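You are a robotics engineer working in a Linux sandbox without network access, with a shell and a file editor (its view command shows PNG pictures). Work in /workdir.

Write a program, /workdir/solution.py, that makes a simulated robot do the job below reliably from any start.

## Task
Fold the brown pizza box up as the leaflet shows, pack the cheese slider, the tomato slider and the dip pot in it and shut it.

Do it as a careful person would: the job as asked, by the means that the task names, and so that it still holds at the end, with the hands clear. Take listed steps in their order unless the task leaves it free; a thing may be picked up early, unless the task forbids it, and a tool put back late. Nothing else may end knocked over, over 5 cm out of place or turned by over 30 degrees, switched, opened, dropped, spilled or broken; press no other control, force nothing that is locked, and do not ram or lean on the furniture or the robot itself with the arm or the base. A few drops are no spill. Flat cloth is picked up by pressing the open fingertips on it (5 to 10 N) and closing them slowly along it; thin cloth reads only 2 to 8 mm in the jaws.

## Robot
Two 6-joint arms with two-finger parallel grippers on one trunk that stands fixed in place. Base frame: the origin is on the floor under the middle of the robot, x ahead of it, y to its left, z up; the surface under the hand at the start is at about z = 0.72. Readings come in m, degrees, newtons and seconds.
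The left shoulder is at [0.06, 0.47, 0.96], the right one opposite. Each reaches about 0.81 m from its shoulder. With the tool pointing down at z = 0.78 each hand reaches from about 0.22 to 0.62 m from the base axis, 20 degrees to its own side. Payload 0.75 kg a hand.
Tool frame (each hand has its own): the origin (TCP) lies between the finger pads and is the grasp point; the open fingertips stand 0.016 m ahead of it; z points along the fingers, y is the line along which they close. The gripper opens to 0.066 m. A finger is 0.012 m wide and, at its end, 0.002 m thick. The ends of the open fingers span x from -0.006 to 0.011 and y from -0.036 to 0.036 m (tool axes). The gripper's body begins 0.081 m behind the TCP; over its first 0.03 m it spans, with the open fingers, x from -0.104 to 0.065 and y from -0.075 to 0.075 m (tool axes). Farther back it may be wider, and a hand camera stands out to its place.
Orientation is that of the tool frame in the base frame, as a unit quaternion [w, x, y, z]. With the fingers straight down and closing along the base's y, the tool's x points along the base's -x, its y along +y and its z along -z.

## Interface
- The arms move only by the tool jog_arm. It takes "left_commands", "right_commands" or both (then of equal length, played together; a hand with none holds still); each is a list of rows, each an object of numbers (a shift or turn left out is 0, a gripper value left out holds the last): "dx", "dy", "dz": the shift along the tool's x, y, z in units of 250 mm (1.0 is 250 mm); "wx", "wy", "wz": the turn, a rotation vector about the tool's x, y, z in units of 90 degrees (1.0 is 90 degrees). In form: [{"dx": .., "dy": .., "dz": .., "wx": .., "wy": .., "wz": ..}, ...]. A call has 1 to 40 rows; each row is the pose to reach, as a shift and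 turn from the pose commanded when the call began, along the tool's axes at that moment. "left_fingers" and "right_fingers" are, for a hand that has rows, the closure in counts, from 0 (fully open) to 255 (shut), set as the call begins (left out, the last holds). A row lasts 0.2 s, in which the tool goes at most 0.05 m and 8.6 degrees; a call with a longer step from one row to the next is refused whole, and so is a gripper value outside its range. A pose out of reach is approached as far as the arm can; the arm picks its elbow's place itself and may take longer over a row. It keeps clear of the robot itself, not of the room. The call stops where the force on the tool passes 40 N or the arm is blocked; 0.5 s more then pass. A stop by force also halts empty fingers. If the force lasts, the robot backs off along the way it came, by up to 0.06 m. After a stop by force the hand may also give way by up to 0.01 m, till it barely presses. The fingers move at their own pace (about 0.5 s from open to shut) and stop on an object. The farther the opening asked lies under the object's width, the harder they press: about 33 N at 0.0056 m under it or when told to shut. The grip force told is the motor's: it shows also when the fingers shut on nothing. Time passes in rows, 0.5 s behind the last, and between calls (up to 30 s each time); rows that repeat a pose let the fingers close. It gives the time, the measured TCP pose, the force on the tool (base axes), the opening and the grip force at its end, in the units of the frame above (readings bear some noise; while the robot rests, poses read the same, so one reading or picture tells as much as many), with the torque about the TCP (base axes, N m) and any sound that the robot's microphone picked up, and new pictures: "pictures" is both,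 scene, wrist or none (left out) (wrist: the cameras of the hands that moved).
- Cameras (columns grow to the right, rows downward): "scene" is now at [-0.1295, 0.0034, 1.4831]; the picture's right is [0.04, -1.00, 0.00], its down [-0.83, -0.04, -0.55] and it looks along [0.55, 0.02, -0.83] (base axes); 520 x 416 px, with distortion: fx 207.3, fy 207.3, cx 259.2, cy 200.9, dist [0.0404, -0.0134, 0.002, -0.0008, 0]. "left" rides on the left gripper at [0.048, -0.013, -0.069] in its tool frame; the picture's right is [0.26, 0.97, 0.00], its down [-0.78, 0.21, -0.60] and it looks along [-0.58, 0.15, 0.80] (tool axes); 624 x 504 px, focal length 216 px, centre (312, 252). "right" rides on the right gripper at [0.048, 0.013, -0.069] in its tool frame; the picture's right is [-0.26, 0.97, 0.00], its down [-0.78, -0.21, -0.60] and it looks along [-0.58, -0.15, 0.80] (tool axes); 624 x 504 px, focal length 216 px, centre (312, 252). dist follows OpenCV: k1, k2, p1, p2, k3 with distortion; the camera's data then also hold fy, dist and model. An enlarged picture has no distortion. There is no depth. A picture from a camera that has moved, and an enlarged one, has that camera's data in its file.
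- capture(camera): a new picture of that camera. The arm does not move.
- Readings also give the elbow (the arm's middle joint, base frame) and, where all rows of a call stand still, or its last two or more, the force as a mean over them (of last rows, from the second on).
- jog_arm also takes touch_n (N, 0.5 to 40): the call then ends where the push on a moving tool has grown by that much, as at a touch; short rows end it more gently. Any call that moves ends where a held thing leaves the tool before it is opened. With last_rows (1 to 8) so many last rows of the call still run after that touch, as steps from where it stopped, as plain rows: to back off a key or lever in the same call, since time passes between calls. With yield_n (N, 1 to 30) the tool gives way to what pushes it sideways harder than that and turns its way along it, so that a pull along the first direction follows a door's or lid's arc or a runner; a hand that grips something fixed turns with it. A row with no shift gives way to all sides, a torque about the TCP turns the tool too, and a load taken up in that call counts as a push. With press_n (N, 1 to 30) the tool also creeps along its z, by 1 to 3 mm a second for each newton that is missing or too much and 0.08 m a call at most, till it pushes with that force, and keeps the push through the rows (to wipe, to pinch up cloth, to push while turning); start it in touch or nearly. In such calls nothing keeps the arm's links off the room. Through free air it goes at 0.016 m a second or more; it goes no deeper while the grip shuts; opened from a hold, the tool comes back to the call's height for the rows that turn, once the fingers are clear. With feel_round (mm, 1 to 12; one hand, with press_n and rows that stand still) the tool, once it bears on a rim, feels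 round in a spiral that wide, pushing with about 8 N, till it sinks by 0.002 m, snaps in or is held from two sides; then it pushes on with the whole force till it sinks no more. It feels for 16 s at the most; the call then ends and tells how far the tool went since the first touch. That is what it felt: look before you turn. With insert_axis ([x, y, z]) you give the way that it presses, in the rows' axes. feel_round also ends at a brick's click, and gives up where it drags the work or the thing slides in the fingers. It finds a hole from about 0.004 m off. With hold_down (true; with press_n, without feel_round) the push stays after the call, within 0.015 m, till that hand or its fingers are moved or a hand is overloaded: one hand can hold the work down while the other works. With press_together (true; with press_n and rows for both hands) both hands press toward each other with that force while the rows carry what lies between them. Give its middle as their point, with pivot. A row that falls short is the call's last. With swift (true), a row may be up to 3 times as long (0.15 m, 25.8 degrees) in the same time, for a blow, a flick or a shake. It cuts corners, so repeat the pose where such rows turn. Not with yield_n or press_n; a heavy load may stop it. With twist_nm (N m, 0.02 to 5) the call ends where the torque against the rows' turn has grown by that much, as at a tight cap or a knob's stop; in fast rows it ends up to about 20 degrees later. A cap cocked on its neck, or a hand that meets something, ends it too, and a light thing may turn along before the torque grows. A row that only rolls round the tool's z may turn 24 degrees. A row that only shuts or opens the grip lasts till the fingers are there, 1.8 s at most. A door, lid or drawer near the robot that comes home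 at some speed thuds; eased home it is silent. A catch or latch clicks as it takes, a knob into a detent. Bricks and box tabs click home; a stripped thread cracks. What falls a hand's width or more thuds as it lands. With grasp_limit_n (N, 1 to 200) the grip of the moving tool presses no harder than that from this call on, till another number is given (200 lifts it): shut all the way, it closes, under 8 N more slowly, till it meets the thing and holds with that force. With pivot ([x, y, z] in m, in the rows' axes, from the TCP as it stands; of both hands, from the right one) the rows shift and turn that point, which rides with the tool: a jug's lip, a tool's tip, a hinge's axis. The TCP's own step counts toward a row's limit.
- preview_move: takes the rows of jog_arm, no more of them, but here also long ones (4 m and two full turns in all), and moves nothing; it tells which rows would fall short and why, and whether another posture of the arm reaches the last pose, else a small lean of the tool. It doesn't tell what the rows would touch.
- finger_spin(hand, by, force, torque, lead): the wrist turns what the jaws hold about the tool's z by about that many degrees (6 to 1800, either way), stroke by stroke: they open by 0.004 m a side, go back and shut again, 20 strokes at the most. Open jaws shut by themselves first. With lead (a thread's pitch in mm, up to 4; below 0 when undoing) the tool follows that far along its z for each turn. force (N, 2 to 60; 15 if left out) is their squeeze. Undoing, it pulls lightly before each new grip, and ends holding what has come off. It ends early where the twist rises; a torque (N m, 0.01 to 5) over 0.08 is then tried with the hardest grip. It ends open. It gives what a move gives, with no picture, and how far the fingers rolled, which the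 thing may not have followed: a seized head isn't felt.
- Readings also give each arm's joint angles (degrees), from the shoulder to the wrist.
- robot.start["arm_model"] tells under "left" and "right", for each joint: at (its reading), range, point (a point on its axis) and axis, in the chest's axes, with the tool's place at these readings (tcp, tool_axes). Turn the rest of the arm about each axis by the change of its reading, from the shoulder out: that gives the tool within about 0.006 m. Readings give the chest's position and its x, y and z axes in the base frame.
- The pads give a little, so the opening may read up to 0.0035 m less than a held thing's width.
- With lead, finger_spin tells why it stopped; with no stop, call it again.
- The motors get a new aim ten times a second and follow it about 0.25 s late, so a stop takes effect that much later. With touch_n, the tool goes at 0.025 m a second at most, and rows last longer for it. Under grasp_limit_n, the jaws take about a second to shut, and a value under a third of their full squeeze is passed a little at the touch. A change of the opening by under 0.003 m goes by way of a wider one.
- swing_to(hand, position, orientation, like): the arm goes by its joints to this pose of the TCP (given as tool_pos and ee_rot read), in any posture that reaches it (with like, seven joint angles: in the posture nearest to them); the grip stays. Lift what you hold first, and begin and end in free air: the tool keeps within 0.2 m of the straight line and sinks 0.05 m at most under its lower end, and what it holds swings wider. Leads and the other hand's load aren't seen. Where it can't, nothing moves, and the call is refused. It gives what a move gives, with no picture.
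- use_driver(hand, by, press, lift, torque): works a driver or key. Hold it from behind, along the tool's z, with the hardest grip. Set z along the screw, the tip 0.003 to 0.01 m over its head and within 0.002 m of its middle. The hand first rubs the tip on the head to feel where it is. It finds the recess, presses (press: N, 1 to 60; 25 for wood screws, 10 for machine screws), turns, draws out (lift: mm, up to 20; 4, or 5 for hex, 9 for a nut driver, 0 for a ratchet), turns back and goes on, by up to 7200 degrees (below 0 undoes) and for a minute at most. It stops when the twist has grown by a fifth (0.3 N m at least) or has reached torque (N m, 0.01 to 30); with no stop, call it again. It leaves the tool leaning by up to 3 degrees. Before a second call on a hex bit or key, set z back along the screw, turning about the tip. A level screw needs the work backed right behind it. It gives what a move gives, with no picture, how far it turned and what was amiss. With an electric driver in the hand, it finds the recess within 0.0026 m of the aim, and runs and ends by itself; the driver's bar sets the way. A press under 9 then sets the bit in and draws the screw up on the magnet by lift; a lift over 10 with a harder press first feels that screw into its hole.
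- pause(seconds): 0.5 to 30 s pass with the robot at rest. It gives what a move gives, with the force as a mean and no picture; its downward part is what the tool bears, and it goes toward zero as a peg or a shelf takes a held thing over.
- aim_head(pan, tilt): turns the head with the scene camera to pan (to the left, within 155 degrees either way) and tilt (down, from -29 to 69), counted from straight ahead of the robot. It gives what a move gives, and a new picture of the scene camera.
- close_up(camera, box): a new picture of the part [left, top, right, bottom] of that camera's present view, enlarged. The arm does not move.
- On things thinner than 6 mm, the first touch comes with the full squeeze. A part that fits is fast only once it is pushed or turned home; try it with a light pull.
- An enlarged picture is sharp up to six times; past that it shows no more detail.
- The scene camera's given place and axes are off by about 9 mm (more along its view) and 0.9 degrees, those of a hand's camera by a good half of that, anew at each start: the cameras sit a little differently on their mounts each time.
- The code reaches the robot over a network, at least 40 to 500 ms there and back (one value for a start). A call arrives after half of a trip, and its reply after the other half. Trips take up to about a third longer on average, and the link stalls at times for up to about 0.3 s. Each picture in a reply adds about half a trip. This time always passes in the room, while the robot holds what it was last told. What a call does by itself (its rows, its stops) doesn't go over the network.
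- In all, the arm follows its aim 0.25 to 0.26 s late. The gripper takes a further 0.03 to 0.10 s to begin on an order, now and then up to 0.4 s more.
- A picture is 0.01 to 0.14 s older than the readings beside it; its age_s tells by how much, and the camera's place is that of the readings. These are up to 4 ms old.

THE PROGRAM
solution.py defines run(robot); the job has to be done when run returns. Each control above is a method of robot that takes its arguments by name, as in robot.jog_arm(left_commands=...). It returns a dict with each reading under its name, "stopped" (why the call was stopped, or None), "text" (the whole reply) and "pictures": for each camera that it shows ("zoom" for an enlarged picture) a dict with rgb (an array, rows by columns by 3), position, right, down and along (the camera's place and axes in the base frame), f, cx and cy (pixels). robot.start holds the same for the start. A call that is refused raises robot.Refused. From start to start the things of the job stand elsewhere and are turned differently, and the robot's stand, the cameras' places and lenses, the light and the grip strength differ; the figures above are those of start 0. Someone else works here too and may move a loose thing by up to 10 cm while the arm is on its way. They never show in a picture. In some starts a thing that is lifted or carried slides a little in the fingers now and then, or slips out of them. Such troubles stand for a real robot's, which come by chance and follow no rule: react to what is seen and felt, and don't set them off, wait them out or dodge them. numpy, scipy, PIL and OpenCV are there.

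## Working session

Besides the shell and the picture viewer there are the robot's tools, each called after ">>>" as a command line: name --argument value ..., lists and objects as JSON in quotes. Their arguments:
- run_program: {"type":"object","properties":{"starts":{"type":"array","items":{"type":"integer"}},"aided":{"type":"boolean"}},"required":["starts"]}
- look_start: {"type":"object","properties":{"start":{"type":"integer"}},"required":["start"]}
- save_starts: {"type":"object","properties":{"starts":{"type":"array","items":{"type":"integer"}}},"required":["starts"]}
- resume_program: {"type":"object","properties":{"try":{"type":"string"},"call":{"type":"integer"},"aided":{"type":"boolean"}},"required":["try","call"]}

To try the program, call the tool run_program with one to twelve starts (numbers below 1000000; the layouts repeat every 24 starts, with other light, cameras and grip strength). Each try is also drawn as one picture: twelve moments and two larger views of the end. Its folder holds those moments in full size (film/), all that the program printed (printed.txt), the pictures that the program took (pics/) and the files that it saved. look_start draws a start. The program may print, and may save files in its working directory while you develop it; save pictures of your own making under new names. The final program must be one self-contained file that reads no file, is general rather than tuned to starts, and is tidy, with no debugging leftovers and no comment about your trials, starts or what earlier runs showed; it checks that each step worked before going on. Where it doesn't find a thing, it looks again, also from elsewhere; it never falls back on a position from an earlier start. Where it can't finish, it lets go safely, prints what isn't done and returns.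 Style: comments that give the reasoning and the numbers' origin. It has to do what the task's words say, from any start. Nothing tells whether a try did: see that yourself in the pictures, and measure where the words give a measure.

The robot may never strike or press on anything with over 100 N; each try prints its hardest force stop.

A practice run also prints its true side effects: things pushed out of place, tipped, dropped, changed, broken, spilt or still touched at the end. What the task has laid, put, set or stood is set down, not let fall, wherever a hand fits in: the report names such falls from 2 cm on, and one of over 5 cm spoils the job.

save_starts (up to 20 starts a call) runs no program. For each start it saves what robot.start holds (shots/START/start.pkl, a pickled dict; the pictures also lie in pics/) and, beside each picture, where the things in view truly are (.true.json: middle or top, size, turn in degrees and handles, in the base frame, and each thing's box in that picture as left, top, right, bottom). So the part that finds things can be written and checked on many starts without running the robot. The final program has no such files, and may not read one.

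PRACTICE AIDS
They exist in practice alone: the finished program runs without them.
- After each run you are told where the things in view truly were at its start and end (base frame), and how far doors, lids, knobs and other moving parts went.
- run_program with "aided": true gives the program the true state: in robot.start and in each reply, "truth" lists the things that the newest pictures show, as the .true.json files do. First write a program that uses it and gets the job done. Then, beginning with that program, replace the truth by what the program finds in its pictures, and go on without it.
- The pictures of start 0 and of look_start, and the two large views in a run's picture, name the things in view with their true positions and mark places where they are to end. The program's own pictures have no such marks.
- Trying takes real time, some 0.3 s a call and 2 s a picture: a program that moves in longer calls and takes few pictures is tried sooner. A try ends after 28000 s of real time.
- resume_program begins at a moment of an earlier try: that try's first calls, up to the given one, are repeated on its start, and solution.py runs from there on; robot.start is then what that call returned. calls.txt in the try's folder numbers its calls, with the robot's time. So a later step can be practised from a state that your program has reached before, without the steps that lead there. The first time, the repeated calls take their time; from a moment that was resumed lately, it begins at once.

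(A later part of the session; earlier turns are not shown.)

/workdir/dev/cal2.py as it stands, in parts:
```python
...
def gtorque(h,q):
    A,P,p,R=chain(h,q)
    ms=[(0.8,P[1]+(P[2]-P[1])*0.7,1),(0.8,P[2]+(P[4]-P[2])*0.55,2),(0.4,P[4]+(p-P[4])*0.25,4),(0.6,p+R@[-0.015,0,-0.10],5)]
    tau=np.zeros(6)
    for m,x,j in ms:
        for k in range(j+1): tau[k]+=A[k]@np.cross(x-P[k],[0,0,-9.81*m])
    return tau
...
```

>>> run_program --starts '[5,29,53,77]'

```text
start 5: the program crashed; ended at 32 s after 20 calls; force stops 0; side effects: none; picture: runs/012_start5/film.png
truly, at the start (base frame, m): brown pizza box middle [0.385, -0.107, 0.721], turned 133.0 degrees; cheese slider middle [0.586, 0.17, 0.745], turned 40.0 degrees; brown pizza box inside top [0.383, -0.108, 0.723], turned 133.0 degrees; tomato slider middle [0.53, 0.238, 0.745], turned 80.0 degrees; dip pot middle [0.642, 0.103, 0.738], turned 40.0 degrees; brown pizza box left side middle [0.47, -0.197, 0.721], turned to 0.0 degrees (shut 90.0, open 0.0); brown pizza box back wall middle [0.298, -0.189, 0.721], turned to -0.0 degrees (shut 90.0, open 0.0); brown pizza box left back ear middle [0.384, -0.278, 0.721], turned to 0.0 degrees (shut 90.0, open 0.0); brown pizza box front wall middle [0.472, -0.025, 0.721], turned to -0.0 degrees (shut 90.0, open 0.0); brown pizza box right side middle [0.3, -0.017, 0.721], turned to 0.0 degrees (shut 90.0, open 0.0); brown pizza box left front ear middle [0.555, -0.117, 0.721], turned to -0.0 degrees (shut 90.0, open 0.0); brown pizza box right back ear middle [0.214, -0.097, 0.721], turned to 0.0 degrees (shut 90.0, open 0.0); brown pizza box wall top middle [0.494, -0.004, 0.721], turned to -0.0 degrees (shut 90.0, open 0.0); brown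 pizza box lid middle [0.215, -0.267, 0.721], turned to 0.0 degrees (shut 90.0, open 0.0); brown pizza box inner wall middle [0.516, 0.017, 0.721], turned to -0.0 degrees (shut 90.0, open 0.0); brown pizza box right front ear middle [0.385, 0.064, 0.721], turned to -0.0 degrees (shut 90.0, open 0.0)
truly, at the end (base frame, m): brown pizza box middle [0.385, -0.107, 0.721], turned 133.0 degrees; cheese slider middle [0.586, 0.17, 0.745], turned 40.0 degrees; brown pizza box inside top [0.383, -0.108, 0.723], turned 133.0 degrees; tomato slider middle [0.53, 0.238, 0.745], turned 80.0 degrees; dip pot middle [0.642, 0.103, 0.738], turned 40.0 degrees; order tray middle [0.586, 0.17, 0.724], turned 40.0 degrees; brown pizza box right side middle [0.3, -0.017, 0.721], turned to 0.0 degrees (shut 90.0, open 0.0); brown pizza box front wall middle [0.472, -0.025, 0.721], turned to -0.0 degrees (shut 90.0, open 0.0); brown pizza box right front ear middle [0.385, 0.064, 0.721], turned to -0.0 degrees (shut 90.0, open 0.0); brown pizza box wall top middle [0.494, -0.004, 0.721], turned to -0.0 degrees (shut 90.0, open 0.0); brown pizza box back wall middle [0.298, -0.189, 0.721], turned to -0.0 degrees (shut 90.0, open 0.0); brown pizza box right back ear middle [0.214, -0.097, 0.721], turned to 0.0 degrees (shut 90.0, open 0.0); brown pizza box left side middle [0.47, -0.197, 0.721], turned to 0.0 degrees (shut 90.0, open 0.0); brown pizza box inner wall middle [0.516, 0.017, 0.721], turned to -0.0 degrees (shut 90.0, open 0.0); brown pizza box left front ear middle [0.555, -0.117, 0.721], turned to -0.0 degrees (shut 90.0, open 0.0); brown pizza box left back ear middle [0.384, -0.278, 0.721], turned to 0.0 degrees (shut 90.0, open 0.0)
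truly, parts that move: brown pizza box left side turns from 90 (shut) to 0 (open) degrees: 0 at the start, 0 to 0 on the way, 0 at the end; brown pizza box back wall turns from 90 (shut) to 0 (open) degrees: -0 at the start, -0 to -0 on the way, -0 at the end; brown pizza box left back ear turns from 90 (shut) to 0 (open) degrees: 0 at the start, 0 to 0 on the way, 0 at the end; brown pizza box front wall turns from 90 (shut) to 0 (open) degrees: -0 at the start, -0 to -0 on the way, -0 at the end; brown pizza box right side turns from 90 (shut) to 0 (open) degrees: 0 at the start, 0 to 0 on the way, 0 at the end; brown pizza box left front ear turns from 90 (shut) to 0 (open) degrees: -0 at the start, -0 to -0 on the way, -0 at the end; brown pizza box right back ear turns from 90 (shut) to 0 (open) degrees: 0 at the start, 0 to 0 on the way, 0 at the end; brown pizza box wall top turns from 90 (shut) to 0 (open) degrees: -0 at the start, -0 to -0 on the way, -0 at the end
Traceback (most recent call last):
  File "solution.py", line 240, in run
    b.play(**{h:jrows(h,[q0[h]+cur+(nxt-cur)*(j+1)/n for j in range(n)]) for h in HANDS})
    ~~~~~~^^^^^^^^^^^^^^^^^^^^^^^^^^^^^^^^^^^^^^^^^^^^^^^^^^^^^^^^^^^^^^^^^^^^^^^^^^^^^^^
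  File "solution.py", line 174, in play
    s.r=s.robot.jog_arm(**a); s.n+=1
        ~~~~~~~~~~~~~~~^^^^^
Refused: row 1 steps farther than a row can; nothing moved

start 29: the program crashed; ended at 30 s after 20 calls; force stops 0; side effects: none; picture: runs/012_start29/film.png
truly, at the start (base frame, m): brown pizza box middle [0.385, -0.107, 0.721], turned 133.0 degrees; cheese slider middle [0.586, 0.17, 0.745], turned 40.0 degrees; brown pizza box inside top [0.383, -0.108, 0.723], turned 133.0 degrees; tomato slider middle [0.53, 0.238, 0.745], turned 80.0 degrees; dip pot middle [0.642, 0.103, 0.738], turned 40.0 degrees; brown pizza box right side middle [0.3, -0.017, 0.721], turned to 0.0 degrees (shut 90.0, open 0.0); brown pizza box back wall middle [0.298, -0.189, 0.721], turned to -0.0 degrees (shut 90.0, open 0.0); brown pizza box right back ear middle [0.214, -0.097, 0.721], turned to 0.0 degrees (shut 90.0, open 0.0); brown pizza box front wall middle [0.472, -0.025, 0.721], turned to -0.0 degrees (shut 90.0, open 0.0); brown pizza box right front ear middle [0.385, 0.064, 0.721], turned to -0.0 degrees (shut 90.0, open 0.0); brown pizza box left side middle [0.47, -0.197, 0.721], turned to 0.0 degrees (shut 90.0, open 0.0); brown pizza box wall top middle [0.494, -0.004, 0.721], turned to -0.0 degrees (shut 90.0, open 0.0); brown pizza box left back ear middle [0.384, -0.278, 0.721], turned to 0.0 degrees (shut 90.0, open 0.0); brown pizza box inner wall middle [0.516, 0.017, 0.721], turned to -0.0 degrees (shut 90.0, open 0.0); brown pizza box left front ear middle [0.555, -0.117, 0.721], turned to -0.0 degrees (shut 90.0, open 0.0); brown pizza box lid middle [0.215, -0.267, 0.721], turned to 0.0 degrees (shut 90.0, open 0.0)
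truly, at the end (base frame, m): brown pizza box middle [0.385, -0.107, 0.721], turned 133.0 degrees; cheese slider middle [0.586, 0.17, 0.745], turned 40.0 degrees; brown pizza box inside top [0.383, -0.108, 0.723], turned 133.0 degrees; tomato slider middle [0.53, 0.238, 0.745], turned 80.0 degrees; dip pot middle [0.642, 0.103, 0.738], turned 40.0 degrees; order tray middle [0.586, 0.17, 0.724], turned 40.0 degrees; brown pizza box right side middle [0.3, -0.017, 0.721], turned to 0.0 degrees (shut 90.0, open 0.0); brown pizza box front wall middle [0.472, -0.025, 0.721], turned to -0.0 degrees (shut 90.0, open 0.0); brown pizza box right front ear middle [0.385, 0.064, 0.721], turned to -0.0 degrees (shut 90.0, open 0.0); brown pizza box wall top middle [0.494, -0.004, 0.721], turned to -0.0 degrees (shut 90.0, open 0.0); brown pizza box back wall middle [0.298, -0.189, 0.721], turned to -0.0 degrees (shut 90.0, open 0.0); brown pizza box right back ear middle [0.214, -0.097, 0.721], turned to 0.0 degrees (shut 90.0, open 0.0); brown pizza box left side middle [0.47, -0.197, 0.721], turned to 0.0 degrees (shut 90.0, open 0.0); brown pizza box inner wall middle [0.516, 0.017, 0.721], turned to -0.0 degrees (shut 90.0, open 0.0); brown pizza box left front ear middle [0.555, -0.117, 0.721], turned to -0.0 degrees (shut 90.0, open 0.0); brown pizza box left back ear middle [0.384, -0.278, 0.721], turned to 0.0 degrees (shut 90.0, open 0.0)
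truly, parts that move: brown pizza box right side turns from 90 (shut) to 0 (open) degrees: 0 at the start, 0 to 0 on the way, 0 at the end; brown pizza box back wall turns from 90 (shut) to 0 (open) degrees: -0 at the start, -0 to -0 on the way, -0 at the end; brown pizza box right back ear turns from 90 (shut) to 0 (open) degrees: 0 at the start, 0 to 0 on the way, 0 at the end; brown pizza box front wall turns from 90 (shut) to 0 (open) degrees: -0 at the start, -0 to -0 on the way, -0 at the end; brown pizza box right front ear turns from 90 (shut) to 0 (open) degrees: -0 at the start, -0 to -0 on the way, -0 at the end; brown pizza box left side turns from 90 (shut) to 0 (open) degrees: 0 at the start, 0 to 0 on the way, 0 at the end; brown pizza box wall top turns from 90 (shut) to 0 (open) degrees: -0 at the start, -0 to -0 on the way, -0 at the end; brown pizza box left back ear turns from 90 (shut) to 0 (open) degrees: 0 at the start, 0 to 0 on the way, 0 at the end
Traceback (most recent call last):
  File "solution.py", line 240, in run
    b.play(**{h:jrows(h,[q0[h]+cur+(nxt-cur)*(j+1)/n for j in range(n)]) for h in HANDS})
    ~~~~~~^^^^^^^^^^^^^^^^^^^^^^^^^^^^^^^^^^^^^^^^^^^^^^^^^^^^^^^^^^^^^^^^^^^^^^^^^^^^^^^
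  File "solution.py", line 174, in play
    s.r=s.robot.jog_arm(**a); s.n+=1
        ~~~~~~~~~~~~~~~^^^^^
Refused: row 1 steps farther than a row can; nothing moved

start 53: the program crashed; ended at 32 s after 20 calls; force stops 0; side effects: none; picture: runs/012_start53/film.png
truly, at the start (base frame, m): brown pizza box middle [0.385, -0.107, 0.721], turned 133.0 degrees; cheese slider middle [0.586, 0.17, 0.745], turned 40.0 degrees; brown pizza box inside top [0.383, -0.108, 0.723], turned 133.0 degrees; tomato slider middle [0.53, 0.238, 0.745], turned 80.0 degrees; dip pot middle [0.642, 0.103, 0.738], turned 40.0 degrees; brown pizza box right side middle [0.3, -0.017, 0.721], turned to 0.0 degrees (shut 90.0, open 0.0); brown pizza box back wall middle [0.298, -0.189, 0.721], turned to -0.0 degrees (shut 90.0, open 0.0); brown pizza box right back ear middle [0.214, -0.097, 0.721], turned to 0.0 degrees (shut 90.0, open 0.0); brown pizza box front wall middle [0.472, -0.025, 0.721], turned to -0.0 degrees (shut 90.0, open 0.0); brown pizza box left side middle [0.47, -0.197, 0.721], turned to 0.0 degrees (shut 90.0, open 0.0); brown pizza box right front ear middle [0.385, 0.064, 0.721], turned to -0.0 degrees (shut 90.0, open 0.0); brown pizza box wall top middle [0.494, -0.004, 0.721], turned to -0.0 degrees (shut 90.0, open 0.0); brown pizza box left back ear middle [0.384, -0.278, 0.721], turned to 0.0 degrees (shut 90.0, open 0.0); brown pizza box lid middle [0.215, -0.267, 0.721], turned to 0.0 degrees (shut 90.0, open 0.0); brown pizza box inner wall middle [0.516, 0.017, 0.721], turned to -0.0 degrees (shut 90.0, open 0.0); brown pizza box left front ear middle [0.555, -0.117, 0.721], turned to -0.0 degrees (shut 90.0, open 0.0)
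truly, at the end (base frame, m): brown pizza box middle [0.385, -0.107, 0.721], turned 133.0 degrees; cheese slider middle [0.586, 0.17, 0.745], turned 40.0 degrees; brown pizza box inside top [0.383, -0.108, 0.723], turned 133.0 degrees; tomato slider middle [0.53, 0.238, 0.745], turned 80.0 degrees; dip pot middle [0.642, 0.103, 0.738], turned 40.0 degrees; brown pizza box right side middle [0.3, -0.017, 0.721], turned to 0.0 degrees (shut 90.0, open 0.0); order tray middle [0.586, 0.17, 0.724], turned 40.0 degrees; brown pizza box front wall middle [0.472, -0.025, 0.721], turned to -0.0 degrees (shut 90.0, open 0.0); brown pizza box right front ear middle [0.385, 0.064, 0.721], turned to -0.0 degrees (shut 90.0, open 0.0); brown pizza box wall top middle [0.494, -0.004, 0.721], turned to -0.0 degrees (shut 90.0, open 0.0); brown pizza box back wall middle [0.298, -0.189, 0.721], turned to -0.0 degrees (shut 90.0, open 0.0); brown pizza box right back ear middle [0.214, -0.097, 0.721], turned to 0.0 degrees (shut 90.0, open 0.0); brown pizza box left side middle [0.47, -0.197, 0.721], turned to 0.0 degrees (shut 90.0, open 0.0); brown pizza box inner wall middle [0.516, 0.017, 0.721], turned to -0.0 degrees (shut 90.0, open 0.0); brown pizza box left front ear middle [0.555, -0.117, 0.721], turned to -0.0 degrees (shut 90.0, open 0.0); brown pizza box left back ear middle [0.384, -0.278, 0.721], turned to 0.0 degrees (shut 90.0, open 0.0)
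truly, parts that move: brown pizza box right side turns from 90 (shut) to 0 (open) degrees: 0 at the start, 0 to 0 on the way, 0 at the end; brown pizza box back wall turns from 90 (shut) to 0 (open) degrees: -0 at the start, -0 to -0 on the way, -0 at the end; brown pizza box right back ear turns from 90 (shut) to 0 (open) degrees: 0 at the start, 0 to 0 on the way, 0 at the end; brown pizza box front wall turns from 90 (shut) to 0 (open) degrees: -0 at the start, -0 to -0 on the way, -0 at the end; brown pizza box left side turns from 90 (shut) to 0 (open) degrees: 0 at the start, 0 to 0 on the way, 0 at the end; brown pizza box right front ear turns from 90 (shut) to 0 (open) degrees: -0 at the start, -0 to -0 on the way, -0 at the end; brown pizza box wall top turns from 90 (shut) to 0 (open) degrees: -0 at the start, -0 to -0 on the way, -0 at the end; brown pizza box left back ear turns from 90 (shut) to 0 (open) degrees: 0 at the start, 0 to 0 on the way, 0 at the end
Traceback (most recent call last):
  File "solution.py", line 240, in run
    b.play(**{h:jrows(h,[q0[h]+cur+(nxt-cur)*(j+1)/n for j in range(n)]) for h in HANDS})
    ~~~~~~^^^^^^^^^^^^^^^^^^^^^^^^^^^^^^^^^^^^^^^^^^^^^^^^^^^^^^^^^^^^^^^^^^^^^^^^^^^^^^^
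  File "solution.py", line 174, in play
    s.r=s.robot.jog_arm(**a); s.n+=1
        ~~~~~~~~~~~~~~~^^^^^
Refused: row 1 steps farther than a row can; nothing moved

start 77: the program crashed; ended at 30 s after 20 calls; force stops 0; side effects: none; picture: runs/012_start77/film.png
truly, at the start (base frame, m): brown pizza box middle [0.385, -0.107, 0.721], turned 133.0 degrees; cheese slider middle [0.586, 0.17, 0.745], turned 40.0 degrees; brown pizza box inside top [0.383, -0.108, 0.723], turned 133.0 degrees; tomato slider middle [0.53, 0.238, 0.745], turned 80.0 degrees; dip pot middle [0.642, 0.103, 0.738], turned 40.0 degrees; brown pizza box left side middle [0.47, -0.197, 0.721], turned to 0.0 degrees (shut 90.0, open 0.0); brown pizza box back wall middle [0.298, -0.189, 0.721], turned to -0.0 degrees (shut 90.0, open 0.0); brown pizza box left back ear middle [0.384, -0.278, 0.721], turned to 0.0 degrees (shut 90.0, open 0.0); brown pizza box front wall middle [0.472, -0.025, 0.721], turned to -0.0 degrees (shut 90.0, open 0.0); brown pizza box right side middle [0.3, -0.017, 0.721], turned to 0.0 degrees (shut 90.0, open 0.0); brown pizza box right front ear middle [0.385, 0.064, 0.721], turned to -0.0 degrees (shut 90.0, open 0.0); brown pizza box left front ear middle [0.555, -0.117, 0.721], turned to -0.0 degrees (shut 90.0, open 0.0); brown pizza box right back ear middle [0.214, -0.097, 0.721], turned to 0.0 degrees (shut 90.0, open 0.0); brown pizza box wall top middle [0.494, -0.004, 0.721], turned to -0.0 degrees (shut 90.0, open 0.0); brown pizza box lid middle [0.215, -0.267, 0.721], turned to 0.0 degrees (shut 90.0, open 0.0); brown pizza box inner wall middle [0.516, 0.017, 0.721], turned to -0.0 degrees (shut 90.0, open 0.0)
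truly, at the end (base frame, m): brown pizza box middle [0.385, -0.107, 0.721], turned 133.0 degrees; cheese slider middle [0.586, 0.17, 0.745], turned 40.0 degrees; brown pizza box inside top [0.383, -0.108, 0.723], turned 133.0 degrees; tomato slider middle [0.53, 0.238, 0.745], turned 80.0 degrees; dip pot middle [0.642, 0.103, 0.738], turned 40.0 degrees; brown pizza box right side middle [0.3, -0.017, 0.721], turned to 0.0 degrees (shut 90.0, open 0.0); order tray middle [0.586, 0.17, 0.724], turned 40.0 degrees; brown pizza box front wall middle [0.472, -0.025, 0.721], turned to -0.0 degrees (shut 90.0, open 0.0); brown pizza box right front ear middle [0.385, 0.064, 0.721], turned to -0.0 degrees (shut 90.0, open 0.0); brown pizza box wall top middle [0.494, -0.004, 0.721], turned to -0.0 degrees (shut 90.0, open 0.0); brown pizza box back wall middle [0.298, -0.189, 0.721], turned to -0.0 degrees (shut 90.0, open 0.0); brown pizza box right back ear middle [0.214, -0.097, 0.721], turned to 0.0 degrees (shut 90.0, open 0.0); brown pizza box left side middle [0.47, -0.197, 0.721], turned to 0.0 degrees (shut 90.0, open 0.0); brown pizza box inner wall middle [0.516, 0.017, 0.721], turned to -0.0 degrees (shut 90.0, open 0.0); brown pizza box left front ear middle [0.555, -0.117, 0.721], turned to -0.0 degrees (shut 90.0, open 0.0); brown pizza box left back ear middle [0.384, -0.278, 0.721], turned to 0.0 degrees (shut 90.0, open 0.0)
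truly, parts that move: brown pizza box left side turns from 90 (shut) to 0 (open) degrees: 0 at the start, 0 to 0 on the way, 0 at the end; brown pizza box back wall turns from 90 (shut) to 0 (open) degrees: -0 at the start, -0 to -0 on the way, -0 at the end; brown pizza box left back ear turns from 90 (shut) to 0 (open) degrees: 0 at the start, 0 to 0 on the way, 0 at the end; brown pizza box front wall turns from 90 (shut) to 0 (open) degrees: -0 at the start, -0 to -0 on the way, -0 at the end; brown pizza box right side turns from 90 (shut) to 0 (open) degrees: 0 at the start, 0 to 0 on the way, 0 at the end; brown pizza box right front ear turns from 90 (shut) to 0 (open) degrees: -0 at the start, -0 to -0 on the way, -0 at the end; brown pizza box left front ear turns from 90 (shut) to 0 (open) degrees: -0 at the start, -0 to -0 on the way, -0 at the end; brown pizza box right back ear turns from 90 (shut) to 0 (open) degrees: 0 at the start, 0 to 0 on the way, 0 at the end
Traceback (most recent call last):
  File "solution.py", line 240, in run
    b.play(**{h:jrows(h,[q0[h]+cur+(nxt-cur)*(j+1)/n for j in range(n)]) for h in HANDS})
    ~~~~~~^^^^^^^^^^^^^^^^^^^^^^^^^^^^^^^^^^^^^^^^^^^^^^^^^^^^^^^^^^^^^^^^^^^^^^^^^^^^^^^
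  File "solution.py", line 174, in play
    s.r=s.robot.jog_arm(**a); s.n+=1
        ~~~~~~~~~~~~~~~^^^^^
Refused: row 1 steps farther than a row can; nothing moved
```

```bash
cd /workdir; cat > dev/fr.py <<'EOF'
import sys,glob; sys.path.insert(0,'/workdir/dev')
from cal2 import *
for f in sorted(glob.glob('runs/012*/log.pkl')):
    log=pickle.load(open(f,'rb'))
    for h in('left','right'):
        print(f,h)
        for k in range(4):
            S=[l for l in log if l[0]==k][1:8]
            lag=np.degrees([l[3][h][0]-l[3][h][1] for l in S]); d=np.degrees([l[2] for l in S])
            o=[]
            for j in range(6):
                a=lag[d[:,j]>0,j]; c=lag[d[:,j]<0,j]; o.append(f'{(a.mean()-c.mean())/2:5.2f}/{(a.mean()+c.mean())/2:5.2f}/{np.r_[a-a.mean(),c-c.mean()].std():4.2f}')
            L=[l for l in log if l[0]==k]
            print('  ',' | '.join(o),'tau',gtorque(h,S[0][3][h][1])[1:5].round(1),'creep',np.degrees(abs(L[-1][3][h][1]-L[-2][3][h][1])).max().round(2))
EOF
python3 dev/fr.py
```

```text
(no output)
```

```bash
cd /workdir; ls; ls dev runs; cat dev/core1.py
```

```text
dev
pics
runs
shots
solution.py
start0
v
dev:
build.py
cal1.py
cal2.py
cal3.py
core1.py
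e1.py
e2.py
e3.py
e4.py
e5.py
fing.py
fit0.py
fr.py
geo1.py
geo2.py
geo3.py
kin.py
lib0.py
mont.py
stiff.py
vis0.py

runs:
003_start8
004_start8
005_start8
006_start8
007_start16
008_start15
008_start5
009_start5
010_start5
011_start5
012_start29
012_start5
012_start53
012_start77
import numpy as np, cv2, pickle, json
from scipy.spatial.transform import Rotation as Rot
from scipy.optimize import least_squares
from scipy.ndimage import map_coordinates
np.set_printoptions(precision=1, suppress=True, linewidth=200)
HANDS=('left','right'); TABLE=0.72
def unit(v): v=np.asarray(v,float); return v/np.linalg.norm(v)
def rot(axis,a):
    c,s=np.cos(a),np.sin(a)
    if axis=='x': return np.array([[1,0,0],[0,c,-s],[0,s,c]])
    if axis=='y': return np.array([[c,0,s],[0,1,0],[-s,0,c]])
    return np.array([[c,-s,0],[s,c,0],[0,0,1]])
def expm(v): return cv2.Rodrigues(np.asarray(v,float))[0]
def logm(R): return Rot.from_matrix(R).as_rotvec()
def frame(z,y):
    z=unit(z); y=np.asarray(y,float); y=unit(y-z*(y@z)); return np.column_stack([np.cross(y,z),y,z])
DOWN=frame([0,0,-1],[0,1,0]); UP=np.array([0,0,1.])
SH={'left':np.array([0.06,0.47,0.96]),'right':np.array([0.06,-0.47,0.96])}
SG={'left':np.array([-1,1,1,-1,1,-1.]),'right':np.ones(6)}
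L1=np.array([0.05955,0,0.3]); L2=0.3; L3=0.1997
TOOL=np.array([[0,0,1],[0,1,0],[-1,0,0.]])
LIM=np.radians([[-175,175],[-104,70],[2,178],[-175,175],[-105,126],[-175,175]])
def chain(h,q):
    A=[];P=[]; p=SH[h].copy(); R=np.eye(3)
    A.append(R[:,2]);P.append(p);R=R@rot('z',q[0])
    A.append(R[:,1]);P.append(p);R=R@rot('y',q[1]); p=p+R@L1
    A.append(R[:,1]);P.append(p);R=R@rot('y',q[2]-np.pi/2); p=p+R[:,0]*L2
    A.append(R[:,0]);P.append(p);R=R@rot('x',q[3])
    A.append(R[:,1]);P.append(p);R=R@rot('y',q[4])
    A.append(R[:,0]);P.append(p);R=R@rot('x',q[5]); p=p+R[:,0]*L3
    return np.array(A),np.array(P),p,R@TOOL
def fk(h,q): return chain(h,q)[2:]
def ik(h,p,R,near=None):
    Rw=R@TOOL.T; w=np.asarray(p)-Rw[:,0]*L3-SH[h]
    q0=np.arctan2(w[1],w[0]); r=np.hypot(w[0],w[1]); d=np.hypot(r,w[2]); l1=np.linalg.norm(L1); off=np.arctan2(L1[0],L1[2])
    c=(l1*l1+d*d-L2*L2)/(2*l1*d)
    if abs(c)>1: return None
    q1=np.pi/2-np.arctan2(w[2],r)-np.arccos(c)-off
    e=np.array([l1*np.sin(q1+off),l1*np.cos(q1+off)])
    q2=np.arctan2(r-e[0],w[2]-e[1])-q1
    M=(rot('z',q0)@rot('y',q1+q2-np.pi/2)).T@Rw
    out=[]
    for s in(1,-1):
        q4=s*np.arccos(np.clip(M[0,0],-1,1)); q3=np.arctan2(s*M[1,0],-s*M[2,0]); q5=np.arctan2(s*M[0,1],s*M[0,2])
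        out.append(np.array([q0,q1,q2,q3,q4,q5]))
    if near is None: return out[0]
    return min(out,key=lambda q:abs(q-near).sum())
def margin(q): return -99 if q is None else np.degrees(np.min(np.minimum(q-LIM[:,0],LIM[:,1]-q)))
TIP=np.array([0.0033,0,0.0155])
def mount0(h):
    s=1 if h=='right' else -1
    R=Rot.from_matrix(np.array([[-0.256*s,-0.7757,-0.5768],[0.9667,-0.2054*s,-0.153*s],[0,-0.597,0.8022]])).as_matrix()
    return R,np.array([0.048,0.013*s,-0.0695])
HALF=[(204.8,0),(204.8,35),None,(207.5,38),(207.5,68),None,(204.8,72),(204.8,94),(146.5,94),None,(147,99),(147,140),(129,150.2),(88.2,150.2),(88.2,151.7),(-88.2,151.7),(-88.2,150.2),(-129,150.2),(-147,140),(-147,99),None,
(-152,96),(-158,108),(-172,121),(-204,135.6),(-292,135.6),(-312,92.3),(-319.8,92.3),(-319.8,88),(-367,78),(-367,0)]
def outline(step=4):
    P=[];N=[]
    for a,b in zip(HALF[:-1],HALF[1:]):
        if a is None or b is None: continue
        a=np.array(a,float);b=np.array(b,float);L=np.linalg.norm(b-a)
        if L<8: continue
        d=(b-a)/L;n=np.array([d[1],-d[0]])
        for t in np.arange(3,L-2,step):
            for s in(1,-1): P.append((a+d*t)*[1,s]);N.append(n*[1,s])
    return np.array(P)/1000,np.array(N)
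def chroma(rgb):
    a=cv2.GaussianBlur(rgb.astype(np.float32),(0,0),0.7)
    return (a[...,0]-a[...,2])/(a.sum(-1)+30)
def proj(K,R,t,X):
    d=(X-t)@R; return d[...,:2]/d[...,2:]*K[0]+K[1:]
def boxT(b): return rot('z',b[2]),np.array([b[0],b[1],TABLE])
def edges(view,R,t,r):
    K,C,V=view['K'],view['C'],view['V']; P,N=outline(); H,W=C.shape
    z=np.where(((t[:2]-P)*N).sum(1)>0,0.0005,0.003)
    X=np.c_[P,z]; u=proj(K,R,t,X); T=proj(K,R,t,X+np.c_[N[:,1],-N[:,0],0*z]*0.001)-u; o=proj(K,R,t,X+np.c_[N,0*z]*0.001)-u
    n=np.c_[T[:,1],-T[:,0]]; n/=np.linalg.norm(n,axis=1)[:,None]; n*=np.sign((n*o).sum(1))[:,None]
    s=np.arange(-r-3,r+3.01,0.5); S=u[:,None]+n[:,None]*s[None,:,None]
    ok=(u[:,0]>4)&(u[:,0]<W-4)&(u[:,1]>4)&(u[:,1]<H-4)&(((X-t)@R)[:,2]>0.02)
    c=map_coordinates(C,[S[...,1]-0.5,S[...,0]-0.5],order=1); v=map_coordinates(V,[S[...,1]-0.5,S[...,0]-0.5],order=1)
    g=c[:,4:-8]-c[:,8:-4]; vm=np.minimum(v[:,:-12],v[:,12:]); g=g*(vm>55)
    k=g.argmax(1); i=np.arange(len(k)); ok&=(g[i,k]>0.05)&(k>0)&(k<g.shape[1]-1)
    kk=np.clip(k,1,g.shape[1]-2); a,b,cc=g[i,kk-1],g[i,kk],g[i,kk+1]; sub=np.clip(0.5*(a-cc)/(a-2*b+cc-1e-9),-1,1)
    m=u+n*(s[6:-6][kk]+sub*0.5)[:,None]
    return X[ok],m[ok],n[ok]
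def finger_pts(gap):
    X=[];T=[]
    for s in(1,-1):
        g=gap/2; A0=np.array([0.0082,s*(g+0.0015),TIP[2]]); C0=np.array([-0.0016,s*g,TIP[2]])
        a=np.array([0.2,s*0.45,-1]); c=np.array([-0.35,s*0.1,-1])
        for p0,p1 in((A0+a*0.003,A0+a*0.022),(C0+[0.0078,0,0],C0+[0.0015,0,0]),(C0+c*0.003,C0+c*0.03)):
            for t in np.linspace(0,1,8): X.append(p0+(p1-p0)*t);T.append(unit(p1-p0))
    return np.array(X),np.array(T)
def finger_edges(gray,K,R,t,gap,r):
    X,T=finger_pts(gap); u=proj(K,R,t,X); d=proj(K,R,t,X+T*1e-4)-u; n=np.c_[d[:,1],-d[:,0]]; n/=np.linalg.norm(n,axis=1)[:,None]
    inside=proj(K,R,t,np.c_[X[:,0]*0+0.002,np.sign(X[:,1])*(gap/2+0.006),X[:,2]*0-0.004]); n*=np.sign(((u-inside)*n).sum(1))[:,None]
    s=np.arange(-r-1,r+1.01,0.25); S=u[:,None]+n[:,None]*s[None,:,None]
    c=map_coordinates(gray,[S[...,1]-0.5,S[...,0]-0.5],order=1); g=c[:,8:]-c[:,:-8]
    k=g.argmax(1); w=np.clip(g-0.6*g.max(1)[:,None],0,None)*(abs(np.arange(g.shape[1])-k[:,None])<8)
    off=(w*s[4:-4]).sum(1)/(w.sum(1)+1e-9); ok=g.max(1)>25
    return X[ok],(u+n*off[:,None])[ok],n[ok]
def mount(h,c):
    R,t=mount0(h); return expm(c[6:9])@R,t+c[9:12]
def campose(h,c,q):
    p,R=fk(h,q+c[:6]); Rm,tm=mount(h,c); return R@Rm,p+R@tm
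PRI=np.r_[np.radians([1,1,1,3,2,3]),np.radians([0.6]*3),[0.005]*3]
def bundle(views,cal,box,reach,boxsig=(0.02,0.02,0.03)):
    x=np.r_[cal['left'],cal['right'],box]; part={'left':slice(0,12),'right':slice(12,24)}; b0=np.array(box)
    def inbox(v,x):
        R,t=campose(v['h'],x[part[v['h']]],v['q']); B,c=boxT(x[24:]); return B.T@R,B.T@(t-c)
    mean={h:(np.mean([v['G'] for v in views if v['h']==h],0),[v['K'] for v in views if v['h']==h][0]) for h in HANDS if any(v['h']==h for v in views)}
    for r in reach:
        M=[edges(v,*inbox(v,x),r) for v in views]
        Fm={h:finger_edges(G,K,*mount(h,x[part[h]]),0.0659,r) for h,(G,K) in mean.items()}
        def res(x):
            o=[((proj(v['K'],*inbox(v,x),X)-m)*n).sum(1) for v,(X,m,n) in zip(views,M)]
            o+=[3*((proj(mean[h][1],*mount(h,x[part[h]]),X)-m)*n).sum(1) for h,(X,m,n) in Fm.items()]
            return np.concatenate(o)
        x=least_squares(lambda x:np.r_[res(x),x[:12]/PRI*2,x[12:24]/PRI*2,(x[24:]-b0)/boxsig],x,loss='cauchy',f_scale=max(0.7,r/5),x_scale=np.r_[PRI,PRI,0.01,0.01,0.01],max_nfev=15).x
    return {h:x[part[h]] for h in HANDS},x[24:],np.median(abs(res(x))),[len(m[0]) for m in M]
class Bot:
    def __init__(s,robot):
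        s.robot=robot; s.r=robot.start; s.cal={h:np.zeros(12) for h in HANDS}; s.n=0
        s.cmd={h:s.read(h) for h in HANDS}; s.goal={h:s.pose(h) for h in HANDS}; s.qc={h:s.q(h) for h in HANDS}; s.log=open('log.txt','w')
    def say(s,*a): print(*a,file=s.log,flush=True)
    def read(s,h):
        q=s.r[h+'_ee_rot']; return np.array(s.r[h+'_tool_pos']),Rot.from_quat([q[1],q[2],q[3],q[0]]).as_matrix()
    def q(s,h):
        q=np.radians(np.delete(np.array(s.r[h+'_joint angles'],float),2))*SG[h]
        for _ in range(2):
            A,P,p,R=chain(h,q); J=np.r_[np.cross(A,p-P).T/0.0001,A.T/0.0012,np.eye(6)/0.0005]
            pr,Rr=s.read(h); q=q+np.linalg.lstsq(J,np.r_[(pr-p)/0.0001,logm(Rr@R.T)/0.0012,np.zeros(6)],rcond=None)[0]
        return q
    def pose(s,h):
        p,R=fk(h,s.q(h)+s.cal[h][:6]); return p+R@TIP,R
    def view(s,h):
        p=s.r['pictures'][h]
        return dict(h=h,q=s.q(h),K=np.array([p['f'],p['cx'],p['cy']]),C=chroma(p['rgb']),V=p['rgb'].max(-1).astype(np.float32),G=p['rgb'].mean(-1))
    def sync(s,h):
        p,R=fk(h,s.qc[h]+s.cal[h][:6]); s.goal[h]=(p+R@TIP,R)
    def line(s,h,ways,speed=0.04,turn=7.0,hold=0):
        p,R=s.goal[h]; out=[]
        for (p1,R1) in ways:
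            p1=np.asarray(p1,float); R1=R if R1 is None else R1; rv=logm(R.T@R1)
            n=max(1,int(np.ceil(max(np.linalg.norm(p1-p)/speed,np.degrees(np.linalg.norm(rv))/turn))))
            for k in range(1,n+1): out.append((p+(p1-p)*k/n,R@expm(rv*k/n)))
            p,R=p1,R1
        return out+[out[-1]]*hold
    def arc(s,h,p,R,speed=0.04,turn=7.0,hold=0,flip=False):
        q0=s.qc[h]+s.cal[h][:6]; q1=ik(h,np.asarray(p)-R@TIP,R,q0 if flip else None)
        if q1 is None: raise RuntimeError(f'unreachable {h} {np.asarray(p)*1000}')
        P=[fk(h,q0+(q1-q0)*t) for t in np.linspace(0,1,21)]
        n=int(np.ceil(20*max(max(np.linalg.norm(a[0]-b[0])/speed,np.degrees(np.linalg.norm(logm(a[1].T@b[1])))/turn) for a,b in zip(P,P[1:]))+1e-6))
        out=[fk(h,q0+(q1-q0)*k/n) for k in range(1,n+1)]; out=[(p+R@TIP,R) for p,R in out]
        return out+[out[-1]]*hold
    def fly(s,h,p,R,speed=0.04,hold=0,fingers=None,**kw):
        if fingers is not None: kw[h+'_fingers']=fingers
        return s.play(**{h:s.arc(h,p,R,speed,hold=hold)},**kw)
    def play(s,left=None,right=None,**kw):
        seqs={h:q for h,q in(('left',left),('right',right)) if q}
        n=max(len(q) for q in seqs.values())
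        seqs={h:q+[q[-1]]*(n-len(q)) for h,q in seqs.items()}
        pics=kw.pop('pictures','none')
        for i in range(0,n,40):
            a=dict(kw); last={}
            for h,seq in seqs.items():
                p0,R0=s.cmd[h]; rows=[]; q=s.qc[h]
                for p,R in seq[i:i+40]:
                    qn=ik(h,p-R@TIP,R,q+s.cal[h][:6])
                    if qn is None: raise RuntimeError(f'unreachable {h} {p*1000}')
                    q=qn-s.cal[h][:6]; pc,Rc=fk(h,q)
                    rows.append(dict(zip(('dx','dy','dz','wx','wy','wz'),map(float,np.r_[R0.T@(pc-p0)/0.25,logm(R0.T@Rc)/(np.pi/2)]))))
                a[h+'_commands']=rows; last[h]=(q,(pc,Rc),(p,R))
            a['pictures']=pics if i+40>=n else 'none'
            s.r=s.robot.jog_arm(**a); s.n+=1
            for h in seqs: s.qc[h],s.cmd[h],s.goal[h]=last[h]
            for l in s.r['text'].split('\n'):
                if not l.startswith(('t:','left_','right_','chest','head pan','left joints allow','right joints allow')): s.say('   |',s.n,l)
            if s.r['stopped']:
                s.say('STOP',s.n,s.r['stopped'])
                for h in seqs: s.cmd[h]=s.read(h); s.qc[h]=s.q(h); s.goal[h]=s.pose(h)
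                break
        return s.r
    def go(s,h,p,R=None,speed=0.04,hold=0,fingers=None,**kw):
        if fingers is not None: kw[h+'_fingers']=fingers
        return s.play(**{h:s.line(h,[(p,R)],speed,hold=hold)},**kw)
    def cap(s,cam):
        r=s.robot.capture(camera=cam); s.n+=1; return r
    def show(s,h,tag=''):
        p,R=s.pose(h); pc,Rc=s.goal[h]; B,c=boxT(s.box)
        s.say(s.n,tag,h[0],'tip',B.T@(p-c)*1000,'err',B.T@(p-pc)*1000,'rot',np.degrees(B.T@logm(R@Rc.T)),'F',B.T@s.r[h+'_wrist_force'],'gap',round(s.r[h+'_finger_gap']*1000,1))
    def truth(s,r=None):
        T={t['name'].replace('brown pizza box','').strip() or 'box':t for t in (r or s.r).get('truth',[])}
        ab=lambda k:''.join(w[0] for w in k.split()).upper() if ' ' in k else k
        o=' '.join(f"{ab(k)}={t['now']:.0f}" for k,t in sorted(T.items()) if 'now' in t and abs(t['now'])>0.4)
        s.say('    T',s.n,T['box']['centre'],T['box']['yaw']-90,T['box']['tilt'],o) if 'box' in T else s.say('    T',o)
        return T
    def save(s,name):
        d={k:v for k,v in s.__dict__.items() if k not in('robot','r','log')}
        pickle.dump(d,open(f'state_{name}.pkl','wb')); s.say('STATE',name,'call',s.n)
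def cal_views(b,h,count,rng):
    B,c=boxT(b.box); out=[]
    while len(out)<count:
        p=c+B@[rng.uniform(-0.08,0.16),rng.uniform(-0.03,0.25),rng.uniform(0.11,0.18)]
        if p[0]<0.3: continue
        o=unit((p-SH[h])*[1,1,0])
        z=unit(-UP+o*rng.uniform(-0.2,1.1)+np.cross(UP,o)*rng.uniform(-0.7,0.7))
        R=frame(z,np.cross(UP,o))@rot('z',rng.uniform(-2.0,2.0))
        q=ik(h,p-R@TIP,R)
        if margin(q)<8 or q[4]<0.45 or q[2]<0.4: continue
        cam=p+R@[0.045,0,-0.085]; look=R@unit([-0.2,0,0.95])
        if look[2]>-0.6: continue
        hit=B.T@(cam+look*(TABLE-cam[2])/look[2]-c)
        if abs(hit[1])>0.06 or not -0.03<hit[0]<0.12: continue
        out.append((q[5],p,R))
    return [o[1:] for o in sorted(out,key=lambda o:o[0])]
PARK={'left':[0.35,0.33,0.98],'right':[0.27,-0.42,1.0]}
def calibrate(b):
    views=[]; rng=np.random.default_rng(0)
    for h,o in(('left','right'),('right','left')):
        b.fly(o,PARK[o],DOWN)
        for p,R in cal_views(b,h,7,rng):
            b.fly(h,p,R,hold=3,pictures='wrist'); views.append(b.view(h))
            b.sync(h); b.cal,b.box,e,n=bundle(views,b.cal,b.box,(30,20,12,6,3) if sum(v['h']==h for v in views)<4 else (8,3)); b.sync(h)
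    b.say('cal',e,n,b.box*[1000,1000,57.3])
    for h in HANDS: b.say(h,b.cal[h]*np.r_[[57.3]*9,[1000]*3])
```

```bash
cd /workdir; cat dev/e5.py; cat dev/fr.py; cat dev/build.py; cat dev/e4.py
```

```text
def run(robot):
    b=Bot(robot); b.box=np.zeros(3); rng=np.random.default_rng(0); log=[]
    def jrows(h,qs): return [(p+R@TIP,R) for p,R in (fk(h,q) for q in qs)]
    for k,(r,z,tilt,side) in enumerate([(0.35,0.88,0,0),(0.5,0.85,0,0.3),(0.62,0.85,0.6,0),(0.7,0.86,1.0,-0.3)]):
        tg={}
        for h,az in(('left',-0.5),('right',0.95)):
            o=np.array([np.cos(az),np.sin(az),0]); tg[h]=b.arc(h,SH[h]*[1,1,0]+o*r+UP*z,frame(-UP+o*tilt+np.cross(UP,o)*side,np.cross(UP,o)),hold=1)
        b.play(**tg)
        q0={h:b.qc[h].copy() for h in HANDS}; cur=np.zeros(6)
        for i in range(12):
            if i<8: nxt=np.where(cur>0,-1,1)*np.where(rng.random(6)<0.7,1,-1)*np.radians(1.6); nxt=np.where(nxt*cur>0,cur+np.sign(cur)*np.radians(0.5),nxt)
            else: nxt=cur+rng.choice([-1,1],6)*np.radians(rng.uniform(0.3,2,6))
            n=[1,4,2,8][i%4]
            b.play(**{h:jrows(h,[q0[h]+cur+(nxt-cur)*(j+1)/n for j in range(n)]) for h in HANDS})
            log.append((k,n,nxt-cur,{h:(b.qc[h].copy(),b.q(h)) for h in HANDS})); cur=nxt
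        b.r=robot.pause(seconds=2); log.append((k,0,cur*0,{h:(b.qc[h].copy(),b.q(h)) for h in HANDS}))
    pickle.dump(log,open('log.pkl','wb'))
import sys,glob; sys.path.insert(0,'/workdir/dev')
from cal2 import *
for f in sorted(glob.glob('runs/012*/log.pkl')):
    log=pickle.load(open(f,'rb'))
    for h in('left','right'):
        print(f,h)
        for k in range(4):
            S=[l for l in log if l[0]==k][1:8]
            lag=np.degrees([l[3][h][0]-l[3][h][1] for l in S]); d=np.degrees([l[2] for l in S])
            o=[]
            for j in range(6):
                a=lag[d[:,j]>0,j]; c=lag[d[:,j]<0,j]; o.append(f'{(a.mean()-c.mean())/2:5.2f}/{(a.mean()+c.mean())/2:5.2f}/{np.r_[a-a.mean(),c-c.mean()].std():4.2f}')
            L=[l for l in log if l[0]==k]
            print('  ',' | '.join(o),'tau',gtorque(h,S[0][3][h][1])[1:5].round(1),'creep',np.degrees(abs(L[-1][3][h][1]-L[-2][3][h][1])).max().round(2))
import sys,pickle,base64
# build.py out-files... [--state path]
a=sys.argv[1:]; st=None
if '--state' in a: i=a.index('--state'); st=a[i+1]; a=a[:i]+a[i+2:]
s=''.join(open(f).read()+'\n' for f in a)
if st: s+="\nimport base64\nSTATE=pickle.loads(base64.b64decode('%s'))\n"%base64.b64encode(open(st,'rb').read()).decode()
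else: s+="\nSTATE=None\n"
open('/workdir/solution.py','w').write(s)
if st: print('resume call',pickle.load(open(st,'rb'))['n'])
def run(robot):
    b=Bot(robot)
    T=b.truth(); b.box=np.array([*T['box']['centre'][:2],np.radians(T['box']['yaw']-90)])
    calibrate(b)
    B,c=boxT(b.box); W=lambda *p:c+B@np.array(p)/1000
    b.fly('right',W(40,-20,100),B@DOWN,fingers=255)
    b.save('cal')
    # press test on the base
    b.go('right',W(40,-20,20),hold=3); b.show('right')
    for z in (12,8,5,3,1,-1,-3,-5,-7,-10,-13,-7,0,6,12):
        b.go('right',W(40,-20,z),hold=3); b.show('right',f'z={z}')
    b.go('right',W(40,-20,-5),speed=0.002,touch_n=3); b.show('right','touch')
    b.go('right',b.goal['right'][0],hold=3); b.show('right','same')
    b.go('right',b.goal['right'][0]+[0,0,0.02],hold=3); b.show('right','up')
    for d in ((3,0,0),(3,0,0),(3,0,0),(-3,0,0),(-3,0,0),(-3,0,0),(0,3,0),(0,3,0),(0,3,0),(0,-3,0),(0,-3,0),(0,-3,0)):
        b.go('right',b.goal['right'][0]+B@d/1000,hold=2); b.show('right',str(d))
    b.go('right',W(40,-20,8),hold=2)
    b.go('right',W(40,-20,-3),hold=2); b.show('right','press')
    b.go('right',W(40,20,-3),hold=2,speed=0.005,pictures='both'); b.show('right','drag'); b.truth()
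    b.go('right',W(40,20,-3),B@rot('z',0.15)@DOWN,hold=2,speed=0.005); b.show('right','twist'); b.truth()
```

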